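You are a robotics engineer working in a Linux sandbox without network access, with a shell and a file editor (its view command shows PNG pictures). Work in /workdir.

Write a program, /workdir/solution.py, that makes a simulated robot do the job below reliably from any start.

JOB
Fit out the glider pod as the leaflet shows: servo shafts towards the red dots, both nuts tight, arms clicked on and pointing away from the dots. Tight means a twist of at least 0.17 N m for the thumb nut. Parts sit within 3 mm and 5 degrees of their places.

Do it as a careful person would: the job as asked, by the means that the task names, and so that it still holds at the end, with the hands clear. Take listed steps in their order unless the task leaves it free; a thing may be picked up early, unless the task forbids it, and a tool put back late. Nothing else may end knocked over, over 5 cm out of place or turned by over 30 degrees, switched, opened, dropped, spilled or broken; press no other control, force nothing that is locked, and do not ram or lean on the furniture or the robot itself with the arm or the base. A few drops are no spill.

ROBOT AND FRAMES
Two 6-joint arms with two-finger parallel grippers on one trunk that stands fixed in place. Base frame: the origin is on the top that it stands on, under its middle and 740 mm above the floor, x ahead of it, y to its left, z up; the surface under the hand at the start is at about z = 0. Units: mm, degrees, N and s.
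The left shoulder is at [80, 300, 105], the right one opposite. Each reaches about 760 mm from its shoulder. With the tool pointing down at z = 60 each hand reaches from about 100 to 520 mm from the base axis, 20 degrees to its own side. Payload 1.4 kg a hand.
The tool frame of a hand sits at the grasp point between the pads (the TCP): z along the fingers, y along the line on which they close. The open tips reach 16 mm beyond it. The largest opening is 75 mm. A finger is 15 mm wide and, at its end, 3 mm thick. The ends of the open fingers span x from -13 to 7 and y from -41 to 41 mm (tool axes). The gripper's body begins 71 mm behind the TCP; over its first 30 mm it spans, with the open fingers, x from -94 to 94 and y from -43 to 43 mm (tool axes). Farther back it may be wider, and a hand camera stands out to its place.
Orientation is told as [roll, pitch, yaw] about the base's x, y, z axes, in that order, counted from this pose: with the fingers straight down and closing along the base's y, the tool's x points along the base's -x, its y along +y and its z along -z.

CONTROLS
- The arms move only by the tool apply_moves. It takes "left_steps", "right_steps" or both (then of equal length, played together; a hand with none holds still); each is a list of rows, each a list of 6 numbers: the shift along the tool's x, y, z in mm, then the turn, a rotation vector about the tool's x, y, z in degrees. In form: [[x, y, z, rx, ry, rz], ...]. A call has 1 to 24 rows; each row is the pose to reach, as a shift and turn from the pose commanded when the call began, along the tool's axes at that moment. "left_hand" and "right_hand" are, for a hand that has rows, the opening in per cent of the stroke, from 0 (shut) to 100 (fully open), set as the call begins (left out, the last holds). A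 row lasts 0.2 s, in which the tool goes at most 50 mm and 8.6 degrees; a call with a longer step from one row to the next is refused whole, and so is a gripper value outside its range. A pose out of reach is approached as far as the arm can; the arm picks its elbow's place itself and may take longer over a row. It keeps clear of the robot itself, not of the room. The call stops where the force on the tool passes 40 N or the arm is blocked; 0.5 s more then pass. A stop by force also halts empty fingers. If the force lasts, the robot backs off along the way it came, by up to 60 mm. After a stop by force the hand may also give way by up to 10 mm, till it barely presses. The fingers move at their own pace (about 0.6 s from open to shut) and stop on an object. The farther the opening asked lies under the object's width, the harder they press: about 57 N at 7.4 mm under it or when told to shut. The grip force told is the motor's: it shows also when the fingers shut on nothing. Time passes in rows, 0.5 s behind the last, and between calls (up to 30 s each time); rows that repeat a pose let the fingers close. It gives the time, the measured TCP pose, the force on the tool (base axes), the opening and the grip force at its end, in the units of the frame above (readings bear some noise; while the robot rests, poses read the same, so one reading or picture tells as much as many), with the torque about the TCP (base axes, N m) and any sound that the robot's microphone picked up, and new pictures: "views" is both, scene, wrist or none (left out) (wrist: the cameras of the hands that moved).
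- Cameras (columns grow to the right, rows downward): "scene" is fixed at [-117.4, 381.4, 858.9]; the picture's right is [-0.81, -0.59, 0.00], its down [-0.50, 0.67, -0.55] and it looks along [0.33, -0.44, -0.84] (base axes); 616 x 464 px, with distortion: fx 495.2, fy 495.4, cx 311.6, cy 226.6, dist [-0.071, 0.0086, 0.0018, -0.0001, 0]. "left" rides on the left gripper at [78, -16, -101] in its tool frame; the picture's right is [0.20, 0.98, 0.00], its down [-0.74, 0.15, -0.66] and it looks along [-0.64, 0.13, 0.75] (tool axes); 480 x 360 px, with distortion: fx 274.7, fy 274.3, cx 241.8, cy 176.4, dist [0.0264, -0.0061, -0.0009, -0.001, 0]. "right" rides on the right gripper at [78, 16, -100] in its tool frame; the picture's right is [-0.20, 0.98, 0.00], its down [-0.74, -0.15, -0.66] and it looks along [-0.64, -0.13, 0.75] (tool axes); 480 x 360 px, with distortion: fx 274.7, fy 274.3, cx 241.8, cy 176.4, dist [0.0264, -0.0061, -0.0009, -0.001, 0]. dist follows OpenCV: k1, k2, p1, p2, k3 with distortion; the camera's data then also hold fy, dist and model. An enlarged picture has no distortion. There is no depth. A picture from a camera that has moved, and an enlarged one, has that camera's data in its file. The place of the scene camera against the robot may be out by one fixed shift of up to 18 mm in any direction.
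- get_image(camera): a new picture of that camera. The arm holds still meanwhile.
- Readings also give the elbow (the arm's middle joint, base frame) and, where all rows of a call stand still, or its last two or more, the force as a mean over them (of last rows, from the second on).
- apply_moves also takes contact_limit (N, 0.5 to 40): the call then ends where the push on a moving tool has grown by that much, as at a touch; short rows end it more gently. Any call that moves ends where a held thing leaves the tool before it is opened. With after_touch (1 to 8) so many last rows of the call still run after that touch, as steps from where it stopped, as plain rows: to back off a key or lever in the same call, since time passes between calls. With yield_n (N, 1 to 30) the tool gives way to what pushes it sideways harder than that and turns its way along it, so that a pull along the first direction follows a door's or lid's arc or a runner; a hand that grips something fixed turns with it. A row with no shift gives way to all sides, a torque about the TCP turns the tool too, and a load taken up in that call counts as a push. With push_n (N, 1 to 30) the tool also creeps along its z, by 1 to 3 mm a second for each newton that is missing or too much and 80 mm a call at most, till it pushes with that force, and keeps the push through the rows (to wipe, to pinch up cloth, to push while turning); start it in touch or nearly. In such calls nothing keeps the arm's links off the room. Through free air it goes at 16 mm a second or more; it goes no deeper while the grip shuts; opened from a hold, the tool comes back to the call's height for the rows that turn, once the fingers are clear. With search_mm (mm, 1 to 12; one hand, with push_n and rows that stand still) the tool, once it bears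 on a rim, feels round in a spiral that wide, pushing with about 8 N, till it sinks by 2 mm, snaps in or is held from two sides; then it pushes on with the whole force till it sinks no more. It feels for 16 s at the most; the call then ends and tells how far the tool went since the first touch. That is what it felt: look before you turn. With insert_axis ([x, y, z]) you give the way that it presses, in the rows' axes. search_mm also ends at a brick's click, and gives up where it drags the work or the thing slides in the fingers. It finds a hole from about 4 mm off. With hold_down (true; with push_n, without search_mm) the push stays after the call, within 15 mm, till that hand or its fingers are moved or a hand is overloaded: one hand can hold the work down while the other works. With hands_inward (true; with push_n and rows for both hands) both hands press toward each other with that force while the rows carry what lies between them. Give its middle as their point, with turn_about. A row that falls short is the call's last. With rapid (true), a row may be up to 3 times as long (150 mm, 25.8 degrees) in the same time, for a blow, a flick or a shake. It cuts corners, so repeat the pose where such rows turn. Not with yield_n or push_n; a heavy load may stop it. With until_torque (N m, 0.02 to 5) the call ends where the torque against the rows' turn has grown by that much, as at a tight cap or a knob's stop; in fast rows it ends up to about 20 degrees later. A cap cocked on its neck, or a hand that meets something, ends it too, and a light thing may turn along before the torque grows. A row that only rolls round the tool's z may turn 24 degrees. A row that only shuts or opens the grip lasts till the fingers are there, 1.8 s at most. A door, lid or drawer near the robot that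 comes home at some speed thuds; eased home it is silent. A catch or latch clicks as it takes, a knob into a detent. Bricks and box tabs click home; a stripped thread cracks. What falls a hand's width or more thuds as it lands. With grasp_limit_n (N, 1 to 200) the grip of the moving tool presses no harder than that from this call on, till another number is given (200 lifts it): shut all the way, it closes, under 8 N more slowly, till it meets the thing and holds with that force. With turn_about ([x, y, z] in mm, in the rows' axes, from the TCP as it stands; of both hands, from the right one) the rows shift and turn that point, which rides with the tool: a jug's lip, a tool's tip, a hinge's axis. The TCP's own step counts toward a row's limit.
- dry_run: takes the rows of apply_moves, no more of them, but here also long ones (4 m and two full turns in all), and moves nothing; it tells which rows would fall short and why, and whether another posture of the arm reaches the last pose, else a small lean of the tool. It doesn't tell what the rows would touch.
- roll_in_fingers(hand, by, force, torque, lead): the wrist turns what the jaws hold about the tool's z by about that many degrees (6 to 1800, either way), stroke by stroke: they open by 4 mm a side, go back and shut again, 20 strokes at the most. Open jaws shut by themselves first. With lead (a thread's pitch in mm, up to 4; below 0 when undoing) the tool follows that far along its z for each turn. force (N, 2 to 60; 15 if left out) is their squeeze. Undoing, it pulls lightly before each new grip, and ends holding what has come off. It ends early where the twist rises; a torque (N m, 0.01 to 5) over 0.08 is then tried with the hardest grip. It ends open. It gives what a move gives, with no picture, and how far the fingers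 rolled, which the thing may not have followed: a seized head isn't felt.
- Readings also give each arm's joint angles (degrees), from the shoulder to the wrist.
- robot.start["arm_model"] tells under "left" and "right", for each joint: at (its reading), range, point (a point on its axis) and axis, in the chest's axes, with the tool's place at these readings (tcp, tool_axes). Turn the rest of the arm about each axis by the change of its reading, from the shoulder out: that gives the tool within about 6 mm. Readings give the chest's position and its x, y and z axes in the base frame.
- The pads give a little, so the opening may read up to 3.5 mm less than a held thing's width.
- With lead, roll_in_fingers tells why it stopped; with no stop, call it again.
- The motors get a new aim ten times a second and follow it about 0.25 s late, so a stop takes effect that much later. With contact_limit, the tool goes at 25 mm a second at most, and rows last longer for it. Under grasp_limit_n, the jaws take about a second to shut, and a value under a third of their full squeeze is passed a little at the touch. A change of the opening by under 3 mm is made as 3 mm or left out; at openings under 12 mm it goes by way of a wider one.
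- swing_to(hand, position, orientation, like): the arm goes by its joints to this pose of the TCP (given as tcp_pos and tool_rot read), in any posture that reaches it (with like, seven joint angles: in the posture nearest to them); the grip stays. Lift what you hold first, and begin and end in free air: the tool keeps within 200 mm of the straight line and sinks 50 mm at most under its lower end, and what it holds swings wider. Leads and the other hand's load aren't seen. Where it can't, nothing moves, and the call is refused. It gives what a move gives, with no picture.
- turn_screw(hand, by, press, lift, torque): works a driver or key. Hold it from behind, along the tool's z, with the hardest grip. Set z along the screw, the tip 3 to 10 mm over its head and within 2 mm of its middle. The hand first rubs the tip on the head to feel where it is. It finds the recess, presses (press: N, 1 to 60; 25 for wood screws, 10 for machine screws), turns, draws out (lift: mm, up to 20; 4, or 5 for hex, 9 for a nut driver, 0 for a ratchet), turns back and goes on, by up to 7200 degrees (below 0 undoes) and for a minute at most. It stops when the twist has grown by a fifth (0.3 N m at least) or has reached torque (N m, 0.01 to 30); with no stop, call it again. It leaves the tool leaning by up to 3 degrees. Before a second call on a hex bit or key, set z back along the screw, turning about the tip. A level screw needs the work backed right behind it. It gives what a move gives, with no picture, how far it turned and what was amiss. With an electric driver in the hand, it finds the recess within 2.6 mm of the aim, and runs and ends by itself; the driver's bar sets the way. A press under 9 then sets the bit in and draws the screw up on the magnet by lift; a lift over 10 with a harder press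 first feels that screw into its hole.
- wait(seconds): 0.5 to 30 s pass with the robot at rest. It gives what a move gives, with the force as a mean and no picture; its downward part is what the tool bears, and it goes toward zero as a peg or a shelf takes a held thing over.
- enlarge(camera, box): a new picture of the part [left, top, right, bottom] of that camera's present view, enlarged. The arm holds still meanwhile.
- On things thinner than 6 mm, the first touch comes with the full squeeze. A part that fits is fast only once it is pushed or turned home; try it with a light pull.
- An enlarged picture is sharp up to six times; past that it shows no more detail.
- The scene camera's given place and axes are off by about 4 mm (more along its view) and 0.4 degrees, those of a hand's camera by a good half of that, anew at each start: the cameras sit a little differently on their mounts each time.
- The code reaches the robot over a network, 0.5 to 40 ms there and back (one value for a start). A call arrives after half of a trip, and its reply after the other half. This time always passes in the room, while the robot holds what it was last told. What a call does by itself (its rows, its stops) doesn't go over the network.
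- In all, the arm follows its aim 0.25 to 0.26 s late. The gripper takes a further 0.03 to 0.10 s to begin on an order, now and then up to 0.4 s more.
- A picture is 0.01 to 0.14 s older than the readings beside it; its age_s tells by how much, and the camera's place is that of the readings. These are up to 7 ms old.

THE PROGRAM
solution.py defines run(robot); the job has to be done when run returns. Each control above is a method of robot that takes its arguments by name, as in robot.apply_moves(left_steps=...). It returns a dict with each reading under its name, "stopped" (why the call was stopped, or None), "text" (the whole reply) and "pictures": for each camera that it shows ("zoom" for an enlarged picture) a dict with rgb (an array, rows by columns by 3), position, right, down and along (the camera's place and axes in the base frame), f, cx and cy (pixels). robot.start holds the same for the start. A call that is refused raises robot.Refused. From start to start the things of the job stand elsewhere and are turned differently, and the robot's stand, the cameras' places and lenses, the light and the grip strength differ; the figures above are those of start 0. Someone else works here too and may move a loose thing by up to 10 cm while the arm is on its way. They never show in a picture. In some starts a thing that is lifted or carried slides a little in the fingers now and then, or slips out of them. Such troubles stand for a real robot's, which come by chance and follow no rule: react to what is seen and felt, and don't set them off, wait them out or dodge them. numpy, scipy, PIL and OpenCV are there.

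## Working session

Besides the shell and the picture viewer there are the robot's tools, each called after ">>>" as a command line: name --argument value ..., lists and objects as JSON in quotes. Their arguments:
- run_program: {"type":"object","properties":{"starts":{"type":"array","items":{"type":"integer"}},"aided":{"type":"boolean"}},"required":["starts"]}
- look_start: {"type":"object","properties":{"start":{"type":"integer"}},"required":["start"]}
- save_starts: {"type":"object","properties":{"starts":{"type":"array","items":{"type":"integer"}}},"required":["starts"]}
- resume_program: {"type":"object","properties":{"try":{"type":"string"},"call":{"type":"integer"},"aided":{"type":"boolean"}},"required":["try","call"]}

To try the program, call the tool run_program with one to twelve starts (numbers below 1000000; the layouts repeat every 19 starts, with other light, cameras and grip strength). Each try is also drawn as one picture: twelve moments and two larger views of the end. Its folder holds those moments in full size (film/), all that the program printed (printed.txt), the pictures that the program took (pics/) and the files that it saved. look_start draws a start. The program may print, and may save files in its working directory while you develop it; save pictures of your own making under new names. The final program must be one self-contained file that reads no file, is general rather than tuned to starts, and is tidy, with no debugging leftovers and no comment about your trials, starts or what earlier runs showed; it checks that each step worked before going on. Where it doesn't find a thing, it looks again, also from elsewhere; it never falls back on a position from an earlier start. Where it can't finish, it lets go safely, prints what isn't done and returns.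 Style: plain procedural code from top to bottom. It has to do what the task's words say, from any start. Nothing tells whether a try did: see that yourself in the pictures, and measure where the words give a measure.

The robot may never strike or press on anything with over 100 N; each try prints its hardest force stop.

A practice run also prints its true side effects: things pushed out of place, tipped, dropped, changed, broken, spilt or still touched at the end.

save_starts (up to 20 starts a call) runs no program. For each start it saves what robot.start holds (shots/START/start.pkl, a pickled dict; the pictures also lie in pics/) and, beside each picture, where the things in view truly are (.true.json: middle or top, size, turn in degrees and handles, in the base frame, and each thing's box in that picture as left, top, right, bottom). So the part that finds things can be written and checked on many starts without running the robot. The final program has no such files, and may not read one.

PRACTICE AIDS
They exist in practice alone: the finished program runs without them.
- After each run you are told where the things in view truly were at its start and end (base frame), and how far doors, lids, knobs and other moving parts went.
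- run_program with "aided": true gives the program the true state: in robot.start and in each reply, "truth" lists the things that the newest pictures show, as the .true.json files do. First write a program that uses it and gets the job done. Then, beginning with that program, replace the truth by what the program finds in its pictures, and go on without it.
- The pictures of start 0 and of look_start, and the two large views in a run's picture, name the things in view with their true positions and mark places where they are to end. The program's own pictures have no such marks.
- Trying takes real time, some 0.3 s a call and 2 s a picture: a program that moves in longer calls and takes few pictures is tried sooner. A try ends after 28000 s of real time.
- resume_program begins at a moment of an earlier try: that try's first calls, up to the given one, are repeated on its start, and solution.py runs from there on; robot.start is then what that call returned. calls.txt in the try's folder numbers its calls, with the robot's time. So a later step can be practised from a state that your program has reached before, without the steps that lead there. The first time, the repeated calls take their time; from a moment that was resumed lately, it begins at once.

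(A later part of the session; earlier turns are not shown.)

>>> run_program --starts '[231,232,233,234,235,236,238,240,241,242,243,244]'

```text
start 231: the program ran to its end; ended at 1264 s after 1089 calls; force stops 0; side effects: none; picture: runs/049_start231/film.png
truly, at the start (base frame, mm): standard servo middle [152.0, 159.0, 23.0], turned -113.0 degrees; standard servo middle [401.0, -82.0, 23.0], turned 45.0 degrees; clamp frame middle [314.0, -185.0, 18.0], turned -90.0 degrees; receiver battery middle [289.0, -37.0, 15.0], turned 66.0 degrees; servo arm middle [182.0, -343.0, 21.0], turned -90.0 degrees; servo arm middle [234.0, -343.0, 21.0], turned -90.0 degrees; servo arm middle [286.0, -343.0, 21.0], turned -90.0 degrees; thumb nut middle [241.0, -278.0, 7.0], turned -135.0 degrees; thumb nut middle [380.0, -350.0, 7.0], turned -139.0 degrees; trailing edge strip middle [294.0, 305.0, 18.0], turned 0.0 degrees; top spar middle [294.0, 274.0, 15.0], turned 0.0 degrees; leading edge strip middle [294.0, 336.0, 20.0], turned 0.0 degrees; top spar middle [294.0, 243.0, 15.0], turned 0.0 degrees; slotted spar middle [294.0, 367.0, 19.0], turned 0.0 degrees; slotted spar middle [294.0, 398.0, 19.0], turned 0.0 degrees; glider leaflet middle [554.0, -134.0, 133.0], turned -90.0 degrees
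truly, at the end (base frame, mm): standard servo middle [185.0, -55.0, 53.0], turned -90.0 degrees; standard servo middle [185.0, -145.0, 53.0], turned -90.0 degrees; standard servo middle [185.0, -100.0, 53.0], turned -90.0 degrees; clamp frame middle [184.0, -99.0, 60.0], turned 90.0 degrees; receiver battery middle [186.0, 52.0, 57.0], turned 90.0 degrees; servo arm middle [184.0, -54.0, 76.0], turned -93.0 degrees; servo arm middle [184.0, -100.0, 76.0], turned -90.0 degrees; servo arm middle [184.0, -144.0, 76.0], turned -91.0 degrees; thumb nut middle [185.0, -10.0, 69.0], turned -48.0 degrees; thumb nut middle [185.0, -190.0, 69.0], turned -114.0 degrees; slotted spar middle [294.0, 367.0, 19.0], turned 0.0 degrees; slotted spar middle [294.0, 398.0, 19.0], turned 0.0 degrees; leading edge strip middle [294.0, 336.0, 20.0], turned 0.0 degrees; trailing edge strip middle [294.0, 305.0, 18.0], turned 0.0 degrees; top spar middle [294.0, 274.0, 15.0], turned 0.0 degrees; top spar middle [294.0, 243.0, 15.0], turned 0.0 degrees
The pod is fitted out.

start 232: the program ran to its end; ended at 1122 s after 851 calls; force stops 0; side effects: none; picture: runs/049_start232/film.png
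truly, at the start (base frame, mm): standard servo middle [403.0, -26.0, 23.0], turned 162.0 degrees; standard servo middle [346.0, 158.0, 23.0], turned -53.0 degrees; standard servo middle [477.0, 23.0, 23.0], turned -149.0 degrees; clamp frame middle [414.0, -185.0, 18.0], turned -90.0 degrees; receiver battery middle [487.0, 98.0, 15.0], turned 79.0 degrees; servo arm middle [282.0, -343.0, 21.0], turned -90.0 degrees; servo arm middle [334.0, -343.0, 21.0], turned -90.0 degrees; servo arm middle [386.0, -343.0, 21.0], turned -90.0 degrees; thumb nut middle [466.0, -384.0, 7.0], turned 119.0 degrees; thumb nut middle [221.0, -276.0, 7.0], turned 153.0 degrees; trailing edge strip middle [394.0, 305.0, 18.0], turned 0.0 degrees; top spar middle [394.0, 274.0, 15.0], turned 0.0 degrees; leading edge strip middle [394.0, 336.0, 20.0], turned 0.0 degrees; top spar middle [394.0, 243.0, 15.0], turned 0.0 degrees; slotted spar middle [394.0, 367.0, 19.0], turned 0.0 degrees; slotted spar middle [394.0, 398.0, 19.0], turned 0.0 degrees
truly, at the end (base frame, mm): standard servo middle [285.0, -100.0, 53.0], turned -90.0 degrees; standard servo middle [285.0, -145.0, 53.0], turned -90.0 degrees; standard servo middle [285.0, -55.0, 53.0], turned -90.0 degrees; clamp frame middle [286.0, -100.0, 60.0], turned 90.0 degrees; receiver battery middle [285.0, 51.0, 57.0], turned -90.0 degrees; servo arm middle [285.0, -55.0, 76.0], turned -90.0 degrees; servo arm middle [285.0, -100.0, 76.0], turned -90.0 degrees; servo arm middle [285.0, -145.0, 76.0], turned -90.0 degrees; thumb nut middle [285.0, -10.0, 69.0], turned 178.0 degrees; thumb nut middle [285.0, -190.0, 69.0], turned -124.0 degrees; leading edge strip middle [394.0, 336.0, 20.0], turned 0.0 degrees; trailing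 edge strip middle [394.0, 305.0, 18.0], turned 0.0 degrees; top spar middle [394.0, 274.0, 15.0], turned 0.0 degrees; top spar middle [394.0, 243.0, 15.0], turned 0.0 degrees
The pod is fitted out.

start 233: the program ran to its end; ended at 1251 s after 1030 calls; force stops 0; side effects: none; picture: runs/049_start233/film.png
truly, at the start (base frame, mm): standard servo middle [408.0, 261.0, 23.0], turned 137.0 degrees; standard servo middle [264.0, 288.0, 23.0], turned 23.0 degrees; clamp frame middle [314.0, -85.0, 18.0], turned -90.0 degrees; receiver battery middle [300.0, 97.0, 15.0], turned -119.0 degrees; servo arm middle [182.0, -243.0, 21.0], turned -90.0 degrees; servo arm middle [234.0, -243.0, 21.0], turned -90.0 degrees; servo arm middle [286.0, -243.0, 21.0], turned -90.0 degrees; thumb nut middle [275.0, -360.0, 7.0], turned 73.0 degrees; thumb nut middle [411.0, -44.0, 7.0], turned -101.0 degrees; top spar middle [294.0, 343.0, 15.0], turned 0.0 degrees; top spar middle [294.0, 374.0, 15.0], turned 0.0 degrees; trailing edge strip middle [294.0, 405.0, 18.0], turned 0.0 degrees; leading edge strip middle [294.0, 436.0, 20.0], turned 0.0 degrees; slotted spar middle [294.0, 467.0, 19.0], turned 0.0 degrees; slotted spar middle [294.0, 498.0, 19.0], turned 0.0 degrees; glider leaflet middle [544.0, -6.0, 133.0], turned -88.0 degrees
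truly, at the end (base frame, mm): standard servo middle [185.0, 45.0, 53.0], turned -90.0 degrees; standard servo middle [185.0, -45.0, 53.0], turned -90.0 degrees; standard servo middle [185.0, 0.0, 53.0], turned -90.0 degrees; clamp frame middle [185.0, 1.0, 60.0], turned -90.0 degrees; receiver battery middle [185.0, 152.0, 57.0], turned 90.0 degrees; servo arm middle [184.0, -45.0, 76.0], turned -89.0 degrees; servo arm middle [184.0, 45.0, 76.0], turned -89.0 degrees; servo arm middle [184.0, 0.0, 76.0], turned -89.0 degrees; thumb nut middle [185.0, -90.0, 69.0], turned 140.0 degrees; thumb nut middle [185.0, 90.0, 69.0], turned -67.0 degrees; top spar middle [294.0, 374.0, 15.0], turned 0.0 degrees; trailing edge strip middle [294.0, 405.0, 18.0], turned 0.0 degrees; top spar middle [294.0, 343.0, 15.0], turned 0.0 degrees; leading edge strip middle [294.0, 436.0, 20.0], turned 0.0 degrees; slotted spar middle [294.0, 467.0, 19.0], turned 0.0 degrees; slotted spar middle [294.0, 498.0, 19.0], turned 0.0 degrees
The pod is fitted out.

start 234: the program ran to its end; ended at 1336 s after 1157 calls; force stops 0; side effects: none; picture: runs/049_start234/film.png
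truly, at the start (base frame, mm): standard servo middle [451.0, 36.0, 23.0], turned -123.0 degrees; standard servo middle [308.0, 164.0, 23.0], turned 163.0 degrees; standard servo middle [507.0, 335.0, 23.0], turned 77.0 degrees; clamp frame middle [364.0, -35.0, 18.0], turned -90.0 degrees; receiver battery middle [417.0, 265.0, 15.0], turned 14.0 degrees; servo arm middle [232.0, -193.0, 21.0], turned -90.0 degrees; servo arm middle [284.0, -193.0, 21.0], turned -90.0 degrees; servo arm middle [336.0, -193.0, 21.0], turned -90.0 degrees; thumb nut middle [356.0, 103.0, 7.0], turned -13.0 degrees; thumb nut middle [52.0, -100.0, 7.0], turned 97.0 degrees; top spar middle [344.0, 393.0, 15.0], turned 0.0 degrees; top spar middle [344.0, 424.0, 15.0], turned 0.0 degrees; trailing edge strip middle [344.0, 455.0, 18.0], turned 0.0 degrees; leading edge strip middle [344.0, 486.0, 20.0], turned 0.0 degrees; slotted spar middle [344.0, 517.0, 19.0], turned 0.0 degrees; slotted spar middle [344.0, 548.0, 19.0], turned 0.0 degrees
truly, at the end (base frame, mm): standard servo middle [235.0, 5.0, 53.0], turned -90.0 degrees; standard servo middle [235.0, 50.0, 53.0], turned -90.0 degrees; standard servo middle [235.0, 95.0, 53.0], turned -90.0 degrees; clamp frame middle [236.0, 49.0, 60.0], turned -90.0 degrees; receiver battery middle [236.0, 202.0, 57.0], turned -90.0 degrees; servo arm middle [235.0, 50.0, 76.0], turned -89.0 degrees; servo arm middle [235.0, 95.0, 76.0], turned -90.0 degrees; servo arm middle [235.0, 5.0, 76.0], turned -89.0 degrees; thumb nut middle [235.0, -40.0, 69.0], turned -60.0 degrees; thumb nut middle [235.0, 140.0, 69.0], turned 144.0 degrees; top spar middle [344.0, 393.0, 15.0], turned 0.0 degrees; top spar middle [344.0, 424.0, 15.0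], turned 0.0 degrees; trailing edge strip middle [344.0, 455.0, 18.0], turned 0.0 degrees; leading edge strip middle [344.0, 486.0, 20.0], turned 0.0 degrees; slotted spar middle [344.0, 517.0, 19.0], turned 0.0 degrees; slotted spar middle [344.0, 548.0, 19.0], turned 0.0 degrees
The pod is fitted out.

start 235: the program ran to its end; ended at 1184 s after 934 calls; force stops 0; side effects: none; picture: runs/049_start235/film.png
truly, at the start (base frame, mm): standard servo middle [303.0, 262.0, 23.0], turned -162.0 degrees; standard servo middle [482.0, 133.0, 23.0], turned -111.0 degrees; standard servo middle [389.0, 95.0, 23.0], turned -35.0 degrees; clamp frame middle [414.0, -85.0, 18.0], turned -90.0 degrees; receiver battery middle [496.0, -5.0, 15.0], turned -110.0 degrees; servo arm middle [282.0, -243.0, 21.0], turned -90.0 degrees; servo arm middle [334.0, -243.0, 21.0], turned -90.0 degrees; servo arm middle [386.0, -243.0, 21.0], turned -90.0 degrees; thumb nut middle [496.0, -155.0, 7.0], turned -139.0 degrees; thumb nut middle [357.0, -166.0, 7.0], turned -6.0 degrees; top spar middle [394.0, 343.0, 15.0], turned 0.0 degrees; top spar middle [394.0, 374.0, 15.0], turned 0.0 degrees; trailing edge strip middle [394.0, 405.0, 18.0], turned 0.0 degrees; leading edge strip middle [394.0, 436.0, 20.0], turned 0.0 degrees; slotted spar middle [394.0, 467.0, 19.0], turned 0.0 degrees; slotted spar middle [394.0, 498.0, 19.0], turned 0.0 degrees
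truly, at the end (base frame, mm): standard servo middle [285.0, 45.0, 53.0], turned -90.0 degrees; standard servo middle [285.0, -45.0, 53.0], turned -90.0 degrees; standard servo middle [285.0, 0.0, 53.0], turned -90.0 degrees; clamp frame middle [285.0, 1.0, 60.0], turned -90.0 degrees; receiver battery middle [284.0, 152.0, 57.0], turned -90.0 degrees; servo arm middle [285.0, 45.0, 76.0], turned -90.0 degrees; servo arm middle [284.0, 0.0, 76.0], turned -90.0 degrees; servo arm middle [284.0, -45.0, 76.0], turned -89.0 degrees; thumb nut middle [285.0, 90.0, 69.0], turned 112.0 degrees; thumb nut middle [285.0, -90.0, 69.0], turned 6.0 degrees; top spar middle [394.0, 374.0, 15.0], turned 0.0 degrees; trailing edge strip middle [394.0, 405.0, 18.0], turned 0.0 degrees; top spar middle [394.0, 343.0, 15.0], turned 0.0 degrees; leading edge strip middle [394.0, 436.0, 20.0], turned 0.0 degrees; slotted spar middle [394.0, 467.0, 19.0], turned 0.0 degrees; slotted spar middle [394.0, 498.0, 19.0], turned 0.0 degrees
The pod is fitted out.

start 236: the program ran to its end; ended at 1175 s after 1092 calls; force stops 0; side effects: none; picture: runs/049_start236/film.png
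truly, at the start (base frame, mm): standard servo middle [490.0, -164.0, 23.0], turned -151.0 degrees; standard servo middle [461.0, 178.0, 23.0], turned -161.0 degrees; clamp frame middle [414.0, -185.0, 18.0], turned -90.0 degrees; receiver battery middle [482.0, -291.0, 15.0], turned -88.0 degrees; servo arm middle [282.0, -343.0, 21.0], turned -90.0 degrees; servo arm middle [334.0, -343.0, 21.0], turned -90.0 degrees; servo arm middle [386.0, -343.0, 21.0], turned -90.0 degrees; thumb nut middle [104.0, -134.0, 7.0], turned 0.0 degrees; thumb nut middle [205.0, -477.0, 7.0], turned 158.0 degrees; trailing edge strip middle [394.0, 305.0, 18.0], turned 0.0 degrees; top spar middle [394.0, 274.0, 15.0], turned 0.0 degrees; leading edge strip middle [394.0, 336.0, 20.0], turned 0.0 degrees; top spar middle [394.0, 243.0, 15.0], turned 0.0 degrees; slotted spar middle [394.0, 367.0, 19.0], turned 0.0 degrees; slotted spar middle [394.0, 398.0, 19.0], turned 0.0 degrees; wing joiner rod middle [467.0, 525.0, 24.0], turned -90.0 degrees
truly, at the end (base frame, mm): standard servo middle [285.0, -55.0, 53.0], turned -90.0 degrees; standard servo middle [285.0, -145.0, 53.0], turned -90.0 degrees; standard servo middle [285.0, -100.0, 53.0], turned -91.0 degrees; clamp frame middle [285.0, -100.0, 60.0], turned -90.0 degrees; receiver battery middle [285.0, 52.0, 57.0], turned -90.0 degrees; servo arm middle [285.0, -54.0, 76.0], turned -91.0 degrees; servo arm middle [284.0, -145.0, 76.0], turned -90.0 degrees; servo arm middle [284.0, -100.0, 76.0], turned -90.0 degrees; thumb nut middle [285.0, -190.0, 69.0], turned 17.0 degrees; thumb nut middle [285.0, -10.0, 69.0], turned 120.0 degrees; slotted spar middle [394.0, 367.0, 19.0], turned 0.0 degrees; leading edge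 strip middle [394.0, 336.0, 20.0], turned 0.0 degrees; slotted spar middle [394.0, 398.0, 19.0], turned 0.0 degrees; trailing edge strip middle [394.0, 305.0, 18.0], turned 0.0 degrees; top spar middle [394.0, 274.0, 15.0], turned 0.0 degrees; top spar middle [394.0, 243.0, 15.0], turned 0.0 degrees
The pod is fitted out.

start 238: the program ran to its end; ended at 1611 s after 1298 calls; force stops 0; side effects: none; picture: runs/049_start238/film.png
truly, at the start (base frame, mm): standard servo middle [350.0, 331.0, 23.0], turned -117.0 degrees; standard servo middle [397.0, 216.0, 23.0], turned 125.0 degrees; standard servo middle [546.0, 315.0, 23.0], turned -169.0 degrees; clamp frame middle [414.0, -35.0, 18.0], turned -90.0 degrees; receiver battery middle [267.0, 314.0, 15.0], turned -20.0 degrees; servo arm middle [282.0, -193.0, 21.0], turned -90.0 degrees; servo arm middle [334.0, -193.0, 21.0], turned -90.0 degrees; servo arm middle [386.0, -193.0, 21.0], turned -90.0 degrees; thumb nut middle [271.0, -335.0, 7.0], turned 26.0 degrees; thumb nut middle [475.0, -190.0, 7.0], turned -93.0 degrees; top spar middle [394.0, 393.0, 15.0], turned 0.0 degrees; top spar middle [394.0, 424.0, 15.0], turned 0.0 degrees; trailing edge strip middle [394.0, 455.0, 18.0], turned 0.0 degrees; leading edge strip middle [394.0, 486.0, 20.0], turned 0.0 degrees; slotted spar middle [394.0, 517.0, 19.0], turned 0.0 degrees; slotted spar middle [394.0, 548.0, 19.0], turned 0.0 degrees
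truly, at the end (base frame, mm): standard servo middle [285.0, 5.0, 53.0], turned -90.0 degrees; standard servo middle [285.0, 95.0, 53.0], turned -90.0 degrees; standard servo middle [285.0, 50.0, 53.0], turned -90.0 degrees; clamp frame middle [285.0, 51.0, 60.0], turned -90.0 degrees; receiver battery middle [267.0, 314.0, 15.0], turned -20.0 degrees; servo arm middle [270.0, 78.0, 67.0], turned -6.0 degrees; servo arm middle [285.0, 50.0, 76.0], turned -90.0 degrees; servo arm middle [285.0, 6.0, 76.0], turned -91.0 degrees; thumb nut middle [285.0, -40.0, 69.0], turned -82.0 degrees; thumb nut middle [285.0, 140.0, 69.0], turned 118.0 degrees; top spar middle [394.0, 393.0, 15.0], turned 0.0 degrees; top spar middle [394.0, 424.0, 15.0], turned 0.0 degrees; trailing edge strip middle [394.0, 455.0, 18.0], turned 0.0 degrees; leading edge strip middle [394.0, 486.0, 20.0], turned 0.0 degrees; slotted spar middle [394.0, 517.0, 19.0], turned 0.0 degrees; slotted spar middle [394.0, 548.0, 19.0], turned 0.0 degrees
Stopped: no arm is to be found within reach. Not fitted: arm (1), battery (1).

start 240: the program ran to its end; ended at 1302 s after 1083 calls; force stops 0; side effects: none; picture: runs/049_start240/film.png
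truly, at the start (base frame, mm): standard servo middle [440.0, 201.0, 23.0], turned -95.0 degrees; standard servo middle [474.0, 320.0, 23.0], turned -139.0 degrees; standard servo middle [101.0, 48.0, 23.0], turned -68.0 degrees; clamp frame middle [414.0, 15.0, 18.0], turned -90.0 degrees; receiver battery middle [492.0, -66.0, 15.0], turned 27.0 degrees; servo arm middle [282.0, -143.0, 21.0], turned -90.0 degrees; servo arm middle [334.0, -143.0, 21.0], turned -90.0 degrees; servo arm middle [386.0, -143.0, 21.0], turned -90.0 degrees; thumb nut middle [149.0, -111.0, 7.0], turned -177.0 degrees; thumb nut middle [498.0, -146.0, 7.0], turned -54.0 degrees; top spar middle [394.0, 443.0, 15.0], turned 0.0 degrees; top spar middle [394.0, 474.0, 15.0], turned 0.0 degrees; trailing edge strip middle [394.0, 505.0, 18.0], turned 0.0 degrees; leading edge strip middle [394.0, 536.0, 20.0], turned 0.0 degrees; slotted spar middle [394.0, 567.0, 19.0], turned 0.0 degrees; slotted spar middle [394.0, 598.0, 19.0], turned 0.0 degrees
truly, at the end (base frame, mm): standard servo middle [285.0, 55.0, 53.0], turned -90.0 degrees; standard servo middle [285.0, 100.0, 53.0], turned -90.0 degrees; standard servo middle [285.0, 145.0, 53.0], turned -90.0 degrees; clamp frame middle [286.0, 100.0, 60.0], turned -90.0 degrees; receiver battery middle [286.0, 251.0, 57.0], turned 90.0 degrees; servo arm middle [285.0, 145.0, 76.0], turned -91.0 degrees; servo arm middle [285.0, 100.0, 76.0], turned -89.0 degrees; servo arm middle [285.0, 55.0, 76.0], turned -89.0 degrees; thumb nut middle [285.0, 10.0, 69.0], turned -100.0 degrees; thumb nut middle [285.0, 190.0, 69.0], turned -24.0 degrees; top spar middle [394.0, 443.0, 15.0], turned 0.0 degrees; top spar middle [394.0, 474.0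, 15.0], turned 0.0 degrees; trailing edge strip middle [394.0, 505.0, 18.0], turned 0.0 degrees; leading edge strip middle [394.0, 536.0, 20.0], turned 0.0 degrees; slotted spar middle [394.0, 567.0, 19.0], turned 0.0 degrees; slotted spar middle [394.0, 598.0, 19.0], turned 0.0 degrees
The pod is fitted out.

start 241: the program ran to its end; ended at 1280 s after 1080 calls; force stops 0; side effects: none; picture: runs/049_start241/film.png
truly, at the start (base frame, mm): standard servo middle [323.0, 294.0, 23.0], turned 1.0 degrees; standard servo middle [389.0, 197.0, 23.0], turned -15.0 degrees; clamp frame middle [414.0, -35.0, 18.0], turned -90.0 degrees; receiver battery middle [452.0, 181.0, 15.0], turned 108.0 degrees; servo arm middle [282.0, -193.0, 21.0], turned -90.0 degrees; servo arm middle [334.0, -193.0, 21.0], turned -90.0 degrees; servo arm middle [386.0, -193.0, 21.0], turned -90.0 degrees; thumb nut middle [411.0, -247.0, 15.0], turned 14.0 degrees; thumb nut middle [336.0, -123.0, 7.0], turned 151.0 degrees; top spar middle [394.0, 393.0, 15.0], turned 0.0 degrees; top spar middle [394.0, 424.0, 15.0], turned 0.0 degrees; trailing edge strip middle [394.0, 455.0, 18.0], turned 0.0 degrees; leading edge strip middle [394.0, 486.0, 20.0], turned 0.0 degrees; slotted spar middle [394.0, 517.0, 19.0], turned 0.0 degrees; slotted spar middle [394.0, 548.0, 19.0], turned 0.0 degrees; glider leaflet middle [638.0, 34.0, 133.0], turned -89.0 degrees
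truly, at the end (base frame, mm): standard servo middle [285.0, 95.0, 53.0], turned -90.0 degrees; standard servo middle [285.0, 50.0, 53.0], turned -90.0 degrees; standard servo middle [285.0, 5.0, 53.0], turned -90.0 degrees; clamp frame middle [285.0, 50.0, 60.0], turned -90.0 degrees; receiver battery middle [284.0, 202.0, 57.0], turned -90.0 degrees; servo arm middle [285.0, 95.0, 76.0], turned -90.0 degrees; servo arm middle [285.0, 50.0, 76.0], turned -90.0 degrees; servo arm middle [284.0, 5.0, 76.0], turned -90.0 degrees; thumb nut middle [285.0, 140.0, 69.0], turned -156.0 degrees; thumb nut middle [285.0, -40.0, 69.0], turned -136.0 degrees; top spar middle [394.0, 393.0, 15.0], turned 0.0 degrees; top spar middle [394.0, 424.0, 15.0], turned 0.0 degrees; trailing edge strip middle [394.0, 455.0, 18.0], turned 0.0 degrees; leading edge strip middle [394.0, 486.0, 20.0], turned 0.0 degrees; slotted spar middle [394.0, 517.0, 19.0], turned 0.0 degrees; slotted spar middle [394.0, 548.0, 19.0], turned 0.0 degrees
The pod is fitted out.

start 242: the program ran to its end; ended at 1236 s after 986 calls; force stops 0; side effects: none; picture: runs/049_start242/film.png
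truly, at the start (base frame, mm): standard servo middle [294.0, 269.0, 23.0], turned -69.0 degrees; standard servo middle [398.0, 82.0, 23.0], turned -25.0 degrees; standard servo middle [349.0, -248.0, 23.0], turned 105.0 degrees; clamp frame middle [314.0, -85.0, 18.0], turned -90.0 degrees; receiver battery middle [405.0, 218.0, 15.0], turned 173.0 degrees; servo arm middle [234.0, -243.0, 21.0], turned -90.0 degrees; servo arm middle [286.0, -243.0, 21.0], turned -90.0 degrees; thumb nut middle [227.0, -306.0, 15.0], turned 144.0 degrees; top spar middle [294.0, 343.0, 15.0], turned 0.0 degrees; top spar middle [294.0, 374.0, 15.0], turned 0.0 degrees; trailing edge strip middle [294.0, 405.0, 18.0], turned 0.0 degrees; leading edge strip middle [294.0, 436.0, 20.0], turned 0.0 degrees; slotted spar middle [294.0, 467.0, 19.0], turned 0.0 degrees; slotted spar middle [294.0, 498.0, 19.0], turned 0.0 degrees; glider leaflet middle [538.0, -63.0, 133.0], turned -90.0 degrees; locating rod middle [401.0, 625.0, 23.0], turned -90.0 degrees
truly, at the end (base frame, mm): standard servo middle [185.0, -45.0, 53.0], turned -90.0 degrees; standard servo middle [185.0, 45.0, 53.0], turned -90.0 degrees; standard servo middle [185.0, 0.0, 53.0], turned -90.0 degrees; clamp frame middle [186.0, 1.0, 60.0], turned -90.0 degrees; receiver battery middle [185.0, 152.0, 57.0], turned 90.0 degrees; servo arm middle [185.0, 0.0, 76.0], turned -90.0 degrees; servo arm middle [184.0, -45.0, 76.0], turned -90.0 degrees; servo arm middle [185.0, 45.0, 76.0], turned -90.0 degrees; thumb nut middle [185.0, 90.0, 69.0], turned 172.0 degrees; thumb nut middle [185.0, -90.0, 69.0], turned 53.0 degrees; top spar middle [294.0, 374.0, 15.0], turned 0.0 degrees; trailing edge strip middle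 [294.0, 405.0, 18.0], turned 0.0 degrees; top spar middle [294.0, 343.0, 15.0], turned 0.0 degrees; leading edge strip middle [294.0, 436.0, 20.0], turned 0.0 degrees; slotted spar middle [294.0, 467.0, 19.0], turned 0.0 degrees; slotted spar middle [294.0, 498.0, 19.0], turned 0.0 degrees
The pod is fitted out.

start 243: the program ran to its end; ended at 1182 s after 869 calls; force stops 0; side effects: none; picture: runs/049_start243/film.png
truly, at the start (base frame, mm): standard servo middle [254.0, -94.0, 23.0], turned 7.0 degrees; standard servo middle [390.0, 26.0, 23.0], turned -77.0 degrees; standard servo middle [397.0, -142.0, 23.0], turned 43.0 degrees; clamp frame middle [314.0, -135.0, 18.0], turned -90.0 degrees; receiver battery middle [310.0, 74.0, 15.0], turned -171.0 degrees; servo arm middle [182.0, -293.0, 21.0], turned -90.0 degrees; servo arm middle [234.0, -293.0, 21.0], turned -90.0 degrees; servo arm middle [286.0, -293.0, 21.0], turned -90.0 degrees; thumb nut middle [365.0, -339.0, 7.0], turned -3.0 degrees; thumb nut middle [377.0, -219.0, 7.0], turned 94.0 degrees; top spar middle [294.0, 293.0, 15.0], turned 0.0 degrees; top spar middle [294.0, 324.0, 15.0], turned 0.0 degrees; trailing edge strip middle [294.0, 355.0, 18.0], turned 0.0 degrees; leading edge strip middle [294.0, 386.0, 20.0], turned 0.0 degrees; slotted spar middle [294.0, 417.0, 19.0], turned 0.0 degrees; slotted spar middle [294.0, 448.0, 19.0], turned 0.0 degrees
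truly, at the end (base frame, mm): standard servo middle [185.0, -50.0, 53.0], turned -90.0 degrees; standard servo middle [185.0, -5.0, 53.0], turned -90.0 degrees; standard servo middle [185.0, -95.0, 53.0], turned -90.0 degrees; clamp frame middle [185.0, -49.0, 60.0], turned -90.0 degrees; receiver battery middle [185.0, 103.0, 57.0], turned 90.0 degrees; servo arm middle [184.0, -4.0, 76.0], turned -93.0 degrees; servo arm middle [185.0, -50.0, 76.0], turned -90.0 degrees; servo arm middle [184.0, -95.0, 76.0], turned -90.0 degrees; thumb nut middle [185.0, -140.0, 69.0], turned 54.0 degrees; thumb nut middle [185.0, 40.0, 69.0], turned 8.0 degrees; leading edge strip middle [294.0, 386.0, 20.0], turned 0.0 degrees; trailing edge strip middle [294.0, 355.0, 18.0], turned 0.0 degrees; slotted spar middle [294.0, 417.0, 19.0], turned 0.0 degrees; top spar middle [294.0, 324.0, 15.0], turned 0.0 degrees; slotted spar middle [294.0, 448.0, 19.0], turned 0.0 degrees; top spar middle [294.0, 293.0, 15.0], turned 0.0 degrees
The pod is fitted out.

start 244: the program ran to its end; ended at 1188 s after 951 calls; force stops 0; side effects: none; picture: runs/049_start244/film.png
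truly, at the start (base frame, mm): standard servo middle [435.0, 14.0, 23.0], turned -8.0 degrees; standard servo middle [508.0, 136.0, 23.0], turned -23.0 degrees; standard servo middle [380.0, 176.0, 23.0], turned -162.0 degrees; clamp frame middle [414.0, -135.0, 18.0], turned -90.0 degrees; receiver battery middle [483.0, 239.0, 15.0], turned 20.0 degrees; servo arm middle [282.0, -293.0, 21.0], turned -90.0 degrees; servo arm middle [334.0, -293.0, 21.0], turned -90.0 degrees; servo arm middle [386.0, -293.0, 21.0], turned -90.0 degrees; thumb nut middle [467.0, -303.0, 7.0], turned 161.0 degrees; top spar middle [394.0, 293.0, 15.0], turned 0.0 degrees; top spar middle [394.0, 324.0, 15.0], turned 0.0 degrees; trailing edge strip middle [394.0, 355.0, 18.0], turned 0.0 degrees; leading edge strip middle [394.0, 386.0, 20.0], turned 0.0 degrees; slotted spar middle [394.0, 417.0, 19.0], turned 0.0 degrees; slotted spar middle [394.0, 448.0, 19.0], turned 0.0 degrees; glider leaflet middle [627.0, -156.0, 133.0], turned -85.0 degrees
truly, at the end (base frame, mm): standard servo middle [285.0, -95.0, 53.0], turned -90.0 degrees; standard servo middle [285.0, -5.0, 53.0], turned -90.0 degrees; standard servo middle [285.0, -50.0, 53.0], turned -90.0 degrees; clamp frame middle [285.0, -49.0, 60.0], turned 90.0 degrees; receiver battery middle [285.0, 103.0, 57.0], turned -90.0 degrees; servo arm middle [284.0, -5.0, 76.0], turned -90.0 degrees; servo arm middle [285.0, -50.0, 76.0], turned -90.0 degrees; servo arm middle [285.0, -94.0, 76.0], turned -91.0 degrees; thumb nut middle [285.0, -140.0, 69.0], turned 34.0 degrees; thumb nut middle [285.0, 40.0, 69.0], turned -131.0 degrees; trailing edge strip middle [394.0, 355.0, 18.0], turned 0.0 degrees; leading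 edge strip middle [394.0, 386.0, 20.0], turned 0.0 degrees; top spar middle [394.0, 324.0, 15.0], turned 0.0 degrees; slotted spar middle [394.0, 417.0, 19.0], turned 0.0 degrees; top spar middle [394.0, 293.0, 15.0], turned 0.0 degrees; slotted spar middle [394.0, 448.0, 19.0], turned 0.0 degrees
The pod is fitted out.
```

```bash
cd /workdir; python tmp/sm.py 049 700; grep -n "WAY.*arm" runs/049_start238/log.txt
```

```text
231 The pod is fitted out. ::  |s#138R/12 g  |s#191R g g  |s#248R/12 g  |f#301R  |n#397R  |n#583R PICK!  |n#668R g  |a#848R  |a#905R  |a#956R/-12  |b#1014R
232 The pod is fitted out. ::  |s#119L/-12  |s#159L/12  |s#196L/24 g  |f#248R  |n#325R  |n#458R g  |a#612R  |a#664R  |a#723R  |b#782L g
233 The pod is fitted out. ::  |s#142L  |s#211L  |s#254L  |f#302R  |n#435R  |n#578L g  |a#748R re  |a#835R  |a#899R  |b#951L
234 The pod is fitted out. ::  |s#120L/12 g  |s#164L/24  |s#204L relay  |s#233L  |f#281L  |n#411L  |n#625L g g  |a#798R  |a#880R/12  |a#932R/34 CLICK!  |a#1027R/24  |b#1080L
235 The pod is fitted out. ::  |s#127L/12 g  |s#175L g  |s#227L/24 re  |f#304R  |n#358R g  |n#504R/12 relay  |n#533L g  |a#685R  |a#748R  |a#805R  |b#852R/24 g
236 The pod is fitted out. ::  |s#120L/-12  |s#174L/12  |s#226R  |f#268R/-12  |n#488R  |n#714R g  |a#873R  |a#922R  |a#974R  |b#1024R
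238 Stopped: no arm is to be found within reach. Not fitted: arm (1), battery (1). ::  |s#124L g  |s#171L/24 g  |s#224L relay  |s#282L  |f#332R g  |n#474R  |n#614R relay  |n#734L g  |a#894R  |a#953R/12  |a#1007R/34 re CLICK!  |a#1106L PICK! survey survey survey survey survey survey
240 The pod is fitted out. ::  |s#130L  |s#178L  |s#239L/-24 relay  |s#296L  |f#334L g  |n#497L  |n#632R/-12 relay  |n#662L g g g g  |a#827R/12  |a#876R/12  |a#926L/12  |b#972L/24 PICK!  |b#1015L/24 g g
241 The pod is fitted out. ::  |s#122L  |s#167L/24  |s#228L relay  |s#277L  |f#319R g  |n#363R  |n#511R relay  |n#637L g  |a#807R  |a#869R  |a#932R/24  |b#993L/-12
242 The pod is fitted out. ::  |s#141L  |s#190R  |s#240L  |f#280R g  |n#417R  |n#577R relay  |n#605L g  |a#766R  |a#818R  |a#865R  |b#917L/12
243 The pod is fitted out. ::  |s#121R/-24  |s#171R/12  |s#210L/34  |f#247R  |n#302R  |n#444R g  |a#610R  |a#671R  |a#726R/-12  |b#784L re
244 The pod is fitted out. ::  |s#123R/12 g  |s#170L/12  |s#212L/12 relay  |s#240L  |f#277R  |n#392R  |n#528R g  |a#695R  |a#762R  |a#821R  |b#874L
412:WAY #894 arm right 11.60 0 True o30 [ 396.7  -211.12   15.34] -0.35 
463:WAY #953 arm right 11.60 12 True o30 [ 343.92 -210.77   16.24] 1.05 
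505:WAY #1007 arm right 11.60 34 True o30 [ 291.53 -211.61   15.89] 0.89 
572:WAY #1106 arm left 11.60 0 True o30 [281.54  66.47  72.44] 0.71 
```

```bash
cd /workdir && sed -n 505,600p runs/049_start238/log.txt | cut -c1-230 ; echo; awk '/WAY #932/,/WAY #1080/' runs/049_start234/log.txt | cut -c1-210 | grep -v -e relocate
```

```text
WAY #1007 arm right 11.60 34 True o30 [ 291.53 -211.61   15.89] 0.89 
  #1009 near True [ 33.1 -22.7 143.4  27.9 107.7  27.2] [-1.57 -0.68 -0.67 -0.   -0.19 -0.13] F [-0.1  0.7  1.8] M [-0.04  0.05 -0.05] w 30.10 0.10 t 1181.60
    v116 find_again sh 0.94 94 [ 0.38 -2.75 -0.57  0.    0.01 -0.14]
    v116 find_again sh 0.94 94 [ 0.39 -2.76 -0.57  0.    0.01 -0.14]
    v116 find_again sh 0.94 94 [ 1.78 -0.05 -0.77  0.    0.01  0.65]
    shut dz 0.16 [-0.62  1.03  0.35] 11.30
    v117 find_held sh 0.78 76 [-1.1  -0.27 -0.   -0.01  0.   -1.11]
    v117 find_held sh 0.78 76 [ 1.21  0.04 -3.42  0.03  0.67  0.03]
    v117 find_held sh 0.78 76 [ 1.37  0.07 -3.62  0.28  0.79 -0.06]
    v117 find_held sh 0.41 40 [ 2.85 -0.47 -4.69 -0.41  6.25 -3.33]
  #1019 pick True  F [-0.2  0.1 -0.7] M [ 0.04  0.   -0.03] w 11.30 50.60 t 1187.90
  low 79 79 79 78 45 28 23 23 23 23 14 14 14 14 16 16 16 16 13 61 61 61 61 61 58 70 82 94 94 94 94 88 88 89
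    v118 find_held sh 0.70 69 [-0.04 -0.06 -0.   -0.    0.   -0.15]
    v118 find_held sh 0.73 72 [ 1.68  0.41 -2.8   0.04 -0.12  0.08]
    v118 find_held sh 0.72 71 [ 1.74  0.42 -2.83  0.46  0.02 -0.09]
    v118 find_held sh 0.32 31 [ 1.11 -1.61 -1.41  0.14  4.49  3.26]
    v118 relocate sh 0.78 472 [ 1.28 -0.11 -0.01  0.28  0.26  0.32]
    v119 find_held sh 0.68 67 [ 0.01 -0.02 -0.    0.   -0.    0.21]
    v119 find_held sh 0.76 74 [ 2.02  0.55 -3.26  0.   -0.09  0.34]
    v119 find_held sh 0.59 58 [ 2.11  1.02 -4.99  0.05 -3.07 -0.68]
    v119 find_held sh 0.45 44 [-0.5  -2.45  1.93  0.25  7.49  5.54]
    v119 relocate sh 0.78 481 [ 0.6   0.59 -0.52 -0.11 -0.01 -0.06]
    v120 find_held sh 0.69 68 [ 0.05  0.11 -0.   -0.    0.   -0.51]
    v120 find_held sh 0.71 70 [ 2.26  0.52 -3.28 -0.02  0.66  0.51]
    v120 find_held sh 0.59 58 [ 2.39  1.11 -5.32 -0.23 -2.71 -0.73]
    v120 find_held sh 0.46 45 [-0.98 -2.82  2.85  0.76  7.22  5.79]
    v120 relocate sh 0.78 483 [ 0.22 -0.16  0.08  0.05  0.02 -0.  ]
    v121 find_held sh 0.76 74 [-0.04  0.02 -0.   -0.   -0.    0.17]
    v121 find_held sh 0.77 75 [ 2.24  0.38 -3.33 -0.01  0.77  1.26]
    v121 find_held sh 0.77 75 [ 2.37  0.4  -3.52 -0.07  0.84  1.35]
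    v121 find_held sh 0.28 27 [ 3.2  -0.53 -3.33  0.2  -0.1  -1.36]
    v121 relocate sh 0.79 485 [ 0.02  0.15 -0.43 -0.08 -0.02 -0.07]
    v122 find_held sh 0.73 72 [ 0.01 -0.13 -0.   -0.    0.    0.49]
    v122 find_held sh 0.76 74 [ 2.29  0.39 -3.43  0.    0.52  0.96]
    v122 find_held sh 0.77 75 [ 2.53  0.46 -3.76 -0.04  0.64  0.94]
    v122 find_held sh 0.37 36 [-1.   -1.57 -0.1   0.   -5.18 -2.28]
    v122 relocate sh 0.78 485 [ 0.13  0.09 -0.02 -0.01 -0.    0.03]
  #1042 lined True [ 0.22  0.11  0.07  0.15  0.02 -0.45] F [ 0.9  0.2 -0.6] M [-0.05  0.03 -0.03] w 11.30 51.10 t 1207.90
  #1044 push 8  [ 1.99  0.53  2.74  1.15 -1.4  -0.44] F [-0.2  3.8  8.4] M [-0.11  0.08 -0.05] w 11.30 51.10 t 1211.50
    v123 find_held sh 0.69 68 [ 0.01 -0.02 -0.    0.    0.   -0.04]
    v123 find_held sh 0.72 71 [ 1.89  0.69 -3.39 -0.01 -0.81 -0.65]
    v123 find_held sh 0.71 70 [ 2.04  0.73 -3.6  -0.02 -0.74 -0.62]
    v123 find_held sh 0.18 18 [ 1.66 -0.61 -1.98  0.1  -1.3  -2.93]
    v123 relocate sh 0.82 498 [-1.27 -0.85  0.87  0.14  0.05  0.15]
    v124 find_held sh 0.67 66 [ 0.   -0.01 -0.   -0.   -0.    0.09]
    v124 find_held sh 0.82 80 [ 2.17  0.69 -3.71 -0.   -0.39 -0.01]
    v124 find_held sh 0.81 79 [ 2.31  0.72 -3.92  0.   -0.35  0.02]
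    v124 find_held sh 0.34 33 [ 1.02 -1.14 -2.16 -0.   -0.11 -0.03]
    v124 relocate sh 0.81 513 [-0.36 -0.26  0.13  0.06  0.05  0.11]
    v125 find_held sh 0.72 71 [-0.03  0.06 -0.   -0.   -0.   -0.32]
    v125 find_held sh 0.79 77 [ 2.32  0.59 -3.66  0.01  0.2   0.37]
    v125 find_held sh 0.79 77 [ 2.56  0.67 -3.99 -0.02  0.33  0.33]
    v125 find_held sh 0.35 34 [ 0.46 -1.36 -2.05  0.08 -4.78  0.56]
    v125 relocate sh 0.81 507 [ 0.02  0.07  0.3   0.01 -0.06  0.01]
  #1062 lined True [-0.25 -0.4   0.83 -0.3   0.19  0.18] F [ 0.1 -0.8 -1. ] M [0.03 0.   0.  ] w 11.30 51.40 t 1223.30
  #1064 push 8  [ 1.67  1.46  3.39  0.81 -0.72  0.23] F [0.3 3.3 6.9] M [-0.09  0.12 -0.02] w 11.30 51.20 t 1227.20
  #1065 apply_moves   the right tool went since the first touch: [0.0, -0.2, -0.2]
  #1065 push 8 {'search_mm': 4} [ 1.3   2.7   2.35  5.09 -4.83  0.85] F [-2.1 -2.4 10.7] M [-0.12  0.   -0.04] w 11.30 51.20 t 1243.90
  #1072 enter True [ 1.18  1.72  3.19  3.82 -3.29 -0.17] F [ 0.  -3.   2.6] M [ 0.01 -0.1   0.  ] w 11.30 51.10 t 1250.80
  #1073 push 14  [ 0.99  2.06  2.2   4.51 -4.34  0.02] F [-1.3  1.9 12.2] M [-0.12  0.03 -0.03] w 11.30 50.80 t 1252.90
  #1074 push 20  [ 0.48  2.15  1.19  5.75 -5.65  0.23] F [-3.7 -1.4 17.7] M [-0.18  0.09 -0.08] w 11.30 50.90 t 1255.10
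  #1075 apply_moves   the right tool went since the first touch: [-0.1, 0.2, -0.1]
  #1075 push 8 {'search_mm': 3} [ 0.41  2.06  1.9   5.35 -6.39 -0.66] F [-2.2 -4.1 11.2] M [-0.11 -0.1  -0.03] w 11.30 50.80 t 1271.80
  #1076 push 23  [ 0.14  2.38  0.86  6.63 -7.61 -0.15] F [-5.7 -3.7 19.4] M [-0.21 -0.01 -0.03] w 11.30 51.10 t 1274.00
  #1090 click False [-20.05  -9.31  38.58   1.38 145.85   0.55] F [-0.5 -2.1 -0.8] M [-0.01 -0.01  0.  ] w 23.20 0.10 t 1289.10
  around [('battery', 259, 297, 6), ('arm', 282, 66, 72)]
CK 1106
WAY #1106 arm left 11.60 0 True o30 [281.54  66.47  72.44] 0.71 
    v129 find_again sh 0.15 15 [ 0.12 -2.56 -0.95  0.   -0.   -6.11]
    v129 find_again sh 0.16 16 [ 1.66 -3.39  0.24 -0.    0.   -8.3 ]
  #1112 pick False  F [-0.6  1.7 -1.1] M [-0.01  0.    0.03] w 31.10 0.10 t 1316.70
  around [('battery', 259, 297, 6)]
CK 1128
  survey left
  survey right
    lie search 2 arm (0, -16, 0) sh 0.69 at [439.  23.   2.]
    lie examine 3 arm up sh 0.00 at [400.  22.   0.]
  survey left
  survey right
  survey left
  survey right
    lie search 2 arm up sh 0.00 at [419.  29.   0.]
END 1298

WAY #932 arm right 11.60 34 True o30 [ 284.41 -208.53   15.83] -1.66 
  #934 near True [ 30.5 -18.9 140.7  30.9 106.8  29.1] [-1.23  0.89 -2.66 -0.06 -0.02  0.19] F [-0.2  0.6  1.8] M [-0.01  0.02 -0.05] w 30.20 0.00 t 1097.70
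    v114 find_again sh 0.92 92 [-0.37 -0.84 -0.13  0.    0.01 -0.37]
    v114 find_again sh 0.92 92 [-0.36 -0.84 -0.14  0.    0.01 -0.36]
    shut dz -0.24 [-0.09  0.77  1.07] 11.30
    v115 find_held sh 0.79 77 [-0.44 -0.21 -0.   -0.   -0.   -0.91]
    v115 find_held sh 0.80 78 [ 0.33 -0.03 -1.35  0.01 -0.28 -0.71]
    v115 find_held sh 0.80 78 [ 0.33 -0.05 -1.29  0.16 -0.17 -0.77]
    v115 find_held sh 0.34 34 [-0.33 -2.64  1.89  0.56  1.49  5.15]
  #944 pick True  F [-0.2 -1.2 -1. ] M [ 0.02  0.01 -0.02] w 11.30 59.00 t 1103.80
  low 89 89 89 88 88 53 30 30 30 30 30 30 40 40 40 40 40 41 41 41 41 42 42 42 63 70 81 82 88 88 88 89
    v116 find_held sh 0.76 74 [-0.01  0.23 -0.   -0.    0.   -1.15]
    v116 find_held sh 0.76 74 [ 0.61  0.32 -0.66 -0.05  0.62 -1.02]
    v116 find_held sh 0.74 73 [ 0.65  0.32 -0.73 -0.39  0.62 -0.76]
    v116 find_held sh 0.36 35 [ 0.62 -0.98 -3.55  0.07 -0.4   3.14]
    v117 find_held sh 0.70 69 [ 0.   -0.1  -0.   -0.    0.    0.49]
    v117 find_held sh 0.71 70 [ 0.6  -0.   -0.85 -0.02  0.16  0.73]
    v117 find_held sh 0.73 72 [ 0.75  0.14 -1.44 -0.48 -0.68  0.66]
    v117 find_held sh 0.35 34 [-0.4  -0.91 -2.59 -0.17  2.03  2.52]
    v118 find_held sh 0.68 67 [ 0.01  0.02 -0.   -0.    0.   -0.11]
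    v118 find_held sh 0.67 66 [ 0.51  0.29 -1.29 -0.02 -1.26 -0.47]
    v118 find_held sh 0.66 65 [ 0.55  0.27 -1.33 -0.12 -1.27 -0.34]
    v118 find_held sh 0.31 30 [-0.14 -1.06  1.42  0.13  5.93 -4.05]
  #959 lined True [ 0.02 -0.23  2.98  0.15 -0.21 -0.17] F [ 0.3 -0.5  0.6] M [-0.01  0.02  0.  ] w 11.30 59.50 t 1118.60
  #963 enter True [ 2.31 -0.24  1.32  0.37 -0.62 -0.31] F [-0.5 -2.6 -1.1] M [-0.02 -0.04  0.02] w 11.30 59.30 t 1123.30
  #964 push 14  [ 2.98 -0.47 -0.49  1.54 -2.21  0.08] F [-2.1 -0.3  9. ] M [-0.06  0.02 -0.02] w 11.30 59.00 t 1125.50
  #965 push 20  [ 2.77 -0.11 -1.95  2.48 -4.18  0.69] F [-3.6 -2.  16. ] M [-0.08 -0.01 -0.01] w 11.30 59.10 t 1127.60
  #966 apply_moves   the right tool went since the first touch: [0.1, 0.2, 0.0]
  #966 push 8 {'search_mm': 3} [ 2.77 -0.33 -1.56  2.16 -3.94 -0.45] F [-4.5 -3.2 11.3] M [ 0.04 -0.1  -0.07] w 11.30 59.20 t 1144.30
  #967 push 23  [ 1.8   0.23 -2.89  3.41 -4.98  0.36] F [-6.7 -3.  21.5] M [-0.04  0.01 -0.09] w 11.30 58.90 t 1146.50
  #980 click False [ 1.57 -1.79  6.53  0.1  -0.8   0.02] F [0.3 4.3 1. ] M [-0.08 -0.04  0.02] w 11.30 59.50 t 1159.80
  low 89 88 87 80 75 63 26 14 14 14 15 14
    v119 find_held sh 0.70 69 [-0.26 -0.07 -0.   -0.    0.    0.97]
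    v119 find_held sh 0.72 71 [ 0.89  0.2  -1.59 -0.02  0.35  0.9 ]
    v119 find_held sh 0.72 71 [ 0.89  0.19 -1.62 -0.14  0.31  1.03]
    v119 find_held sh 0.30 29 [ 1.17 -1.56 -0.95  0.3   5.61  5.07]
    v120 find_again sh 0.89 89 [-1.76  0.07  0.34  0.    0.   -0.56]
    v120 find_again sh 0.89 89 [-1.75  0.07  0.34  0.    0.   -0.55]
    v120 find_again sh 0.89 89 [-0.55  0.18  0.37  0.    0.    0.16]
  #994 put True at [359. 128.   0.]  F [ 0.1 -0.2  0.2] M [0.02 0.   0.  ] w 23.20 0.10 t 1173.70
    lie search 3 arm up sh 0.98 at [359. 128.   0.]
    lie examine 3 arm up sh 0.98 at [359. 128.   0.]
    v124 examine sh 0.39 59 [-1.61  0.83  3.12 -0.    0.    0.49]
    v124 examine sh 0.14 21 [ 0.23 -0.82  1.68 -0.    0.    0.  ]
  around [('battery', 421, 247, 1), ('battery?', 553, 111, -1), ('battery?', 544, 93, -3), ('nut?', 612, -123, 3), ('arm', 358, 126, 3)]
CK 1027
WAY #1027 arm right 11.60 24 True o30 [358.2  126.35   3.12] 99.49 
  #1030 near True [ 52.3  58.9  35.6  71.   71.5 -43.2] [-2.05  0.34 -1.83  0.04 -0.29 -0.03] F [2.4 3.9 2.3] M [-0.09  0.02 -0.01] w 30.40 0.10 t 1219.10
    v127 find_again sh 0.89 89 [ 3.02 -1.09 -4.    0.    0.   -0.83]
    v127 find_again sh 0.89 89 [ 3.   -1.09 -3.98  0.    0.   -0.82]
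    v127 find_again sh 0.59 59 [ 4.3  -0.45 -3.64 -0.   -0.    0.67]
    shut dz -1.76 [0.97 0.2  1.66] 11.30
    v128 find_held sh 0.72 72 [-0.71 -0.   -0.   -0.   -0.    0.37]
    v128 find_held sh 0.73 73 [-0.21  0.06 -0.92  0.02 -0.26  0.6 ]
    v128 find_held sh 0.74 74 [-0.26  0.04 -0.86  0.24 -0.29  0.55]
    v128 find_held sh 0.57 57 [-6.99 -2.29  7.5   0.3  -4.94 -0.84]
  #1040 pick True  F [-1.3 -0.8 -0.3] M [-0.03 -0.01 -0.01] w 11.30 58.50 t 1225.60
  low 14 14 14 16 57 68 77 81 87 88 88 89
    v129 find_held sh 0.66 66 [ 0.02  0.06 -0.   -0.   -0.01 -0.21]
    v129 find_held sh 0.69 69 [ 0.68  0.24 -1.15 -0.   -0.29 -0.27]
    v129 find_held sh 0.70 70 [ 0.74  0.24 -1.24 -0.   -0.26 -0.26]
    v129 find_held sh 0.39 39 [-1.33 -1.44  2.17  0.04  3.6   1.61]
    v130 find_held sh 0.66 66 [-0.   -0.03 -0.   -0.   -0.    0.16]
    v130 find_held sh 0.70 70 [ 0.8   0.17 -1.35  0.01 -0.21  0.1 ]
    v130 find_held sh 0.71 71 [ 0.73  0.15 -1.26  0.1  -0.25  0.08]
    v130 find_held sh 0.35 35 [-0.93 -1.72  3.62  0.04 -5.17  0.41]
    v131 find_held sh 0.69 69 [-0.    0.01 -0.   -0.   -0.   -0.07]
    v131 find_held sh 0.72 72 [ 0.78  0.22 -1.3  -0.01 -0.18 -0.17]
    v131 find_held sh 0.71 71 [ 0.87  0.23 -1.42 -0.04 -0.13 -0.1 ]
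    v131 find_held sh 0.38 38 [-0.82 -0.62  1.06 -0.33  2.62 -5.23]
    v132 find_held sh 0.70 70 [-0.    0.   -0.   -0.   -0.    0.05]
    v132 find_held sh 0.75 75 [ 0.83  0.21 -1.4   0.   -0.2   0.01]
    v132 find_held sh 0.75 75 [ 0.93  0.23 -1.53  0.05 -0.15  0.  ]
    v132 find_held sh 0.51 51 [-5.56 -2.48  8.08  0.42  2.1   0.38]
  #1058 lined True [-0.58  0.06 -0.02  0.08 -0.17  0.09] F [ 0.1 -0.1 -0.1] M [ 0.04 -0.01 -0.02] w 11.30 58.80 t 1238.30
  #1062 enter True [ 0.61  0.08  1.18  0.15 -0.67  0.02] F [-0.5 -2.4 -1.6] M [ 0.04 -0.05 -0.03] w 11.30 58.80 t 1242.40
  #1063 push 14  [ 1.32  0.76 -0.36  2.   -1.84  0.29] F [-1.5 -5.8  6.7] M [ 0.09 -0.02 -0.04] w 11.30 58.80 t 1244.50
  #1064 apply_moves   heard: snap
  #1064 push 20  [ 1.27  0.32 -2.6   3.01 -3.18  0.7 ] F [-1.7 -1.3 18. ] M [-0.07  0.08 -0.06] w 11.30 59.20 t 1246.70
  #1075 click True [ 1.66 -0.06 -0.79  0.3  -1.57  0.38] F [-0.4 -1.7  2.5] M [0.04 0.02 0.02] w 11.30 59.50 t 1257.50
    v133 in_place sh 0.66 66 [-0.    0.02  0.49  0.    0.   -0.05]
    v133 in_place sh 0.66 66 [-0.    0.01  0.49  0.   -0.   -0.04]
  in_place True [-0.    0.02  0.49  0.    0.   -0.05]
CK 1080
WAY #1080 battery left 29 0 True o48 [421.08 247.11   1.4 ] 12.74 
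```

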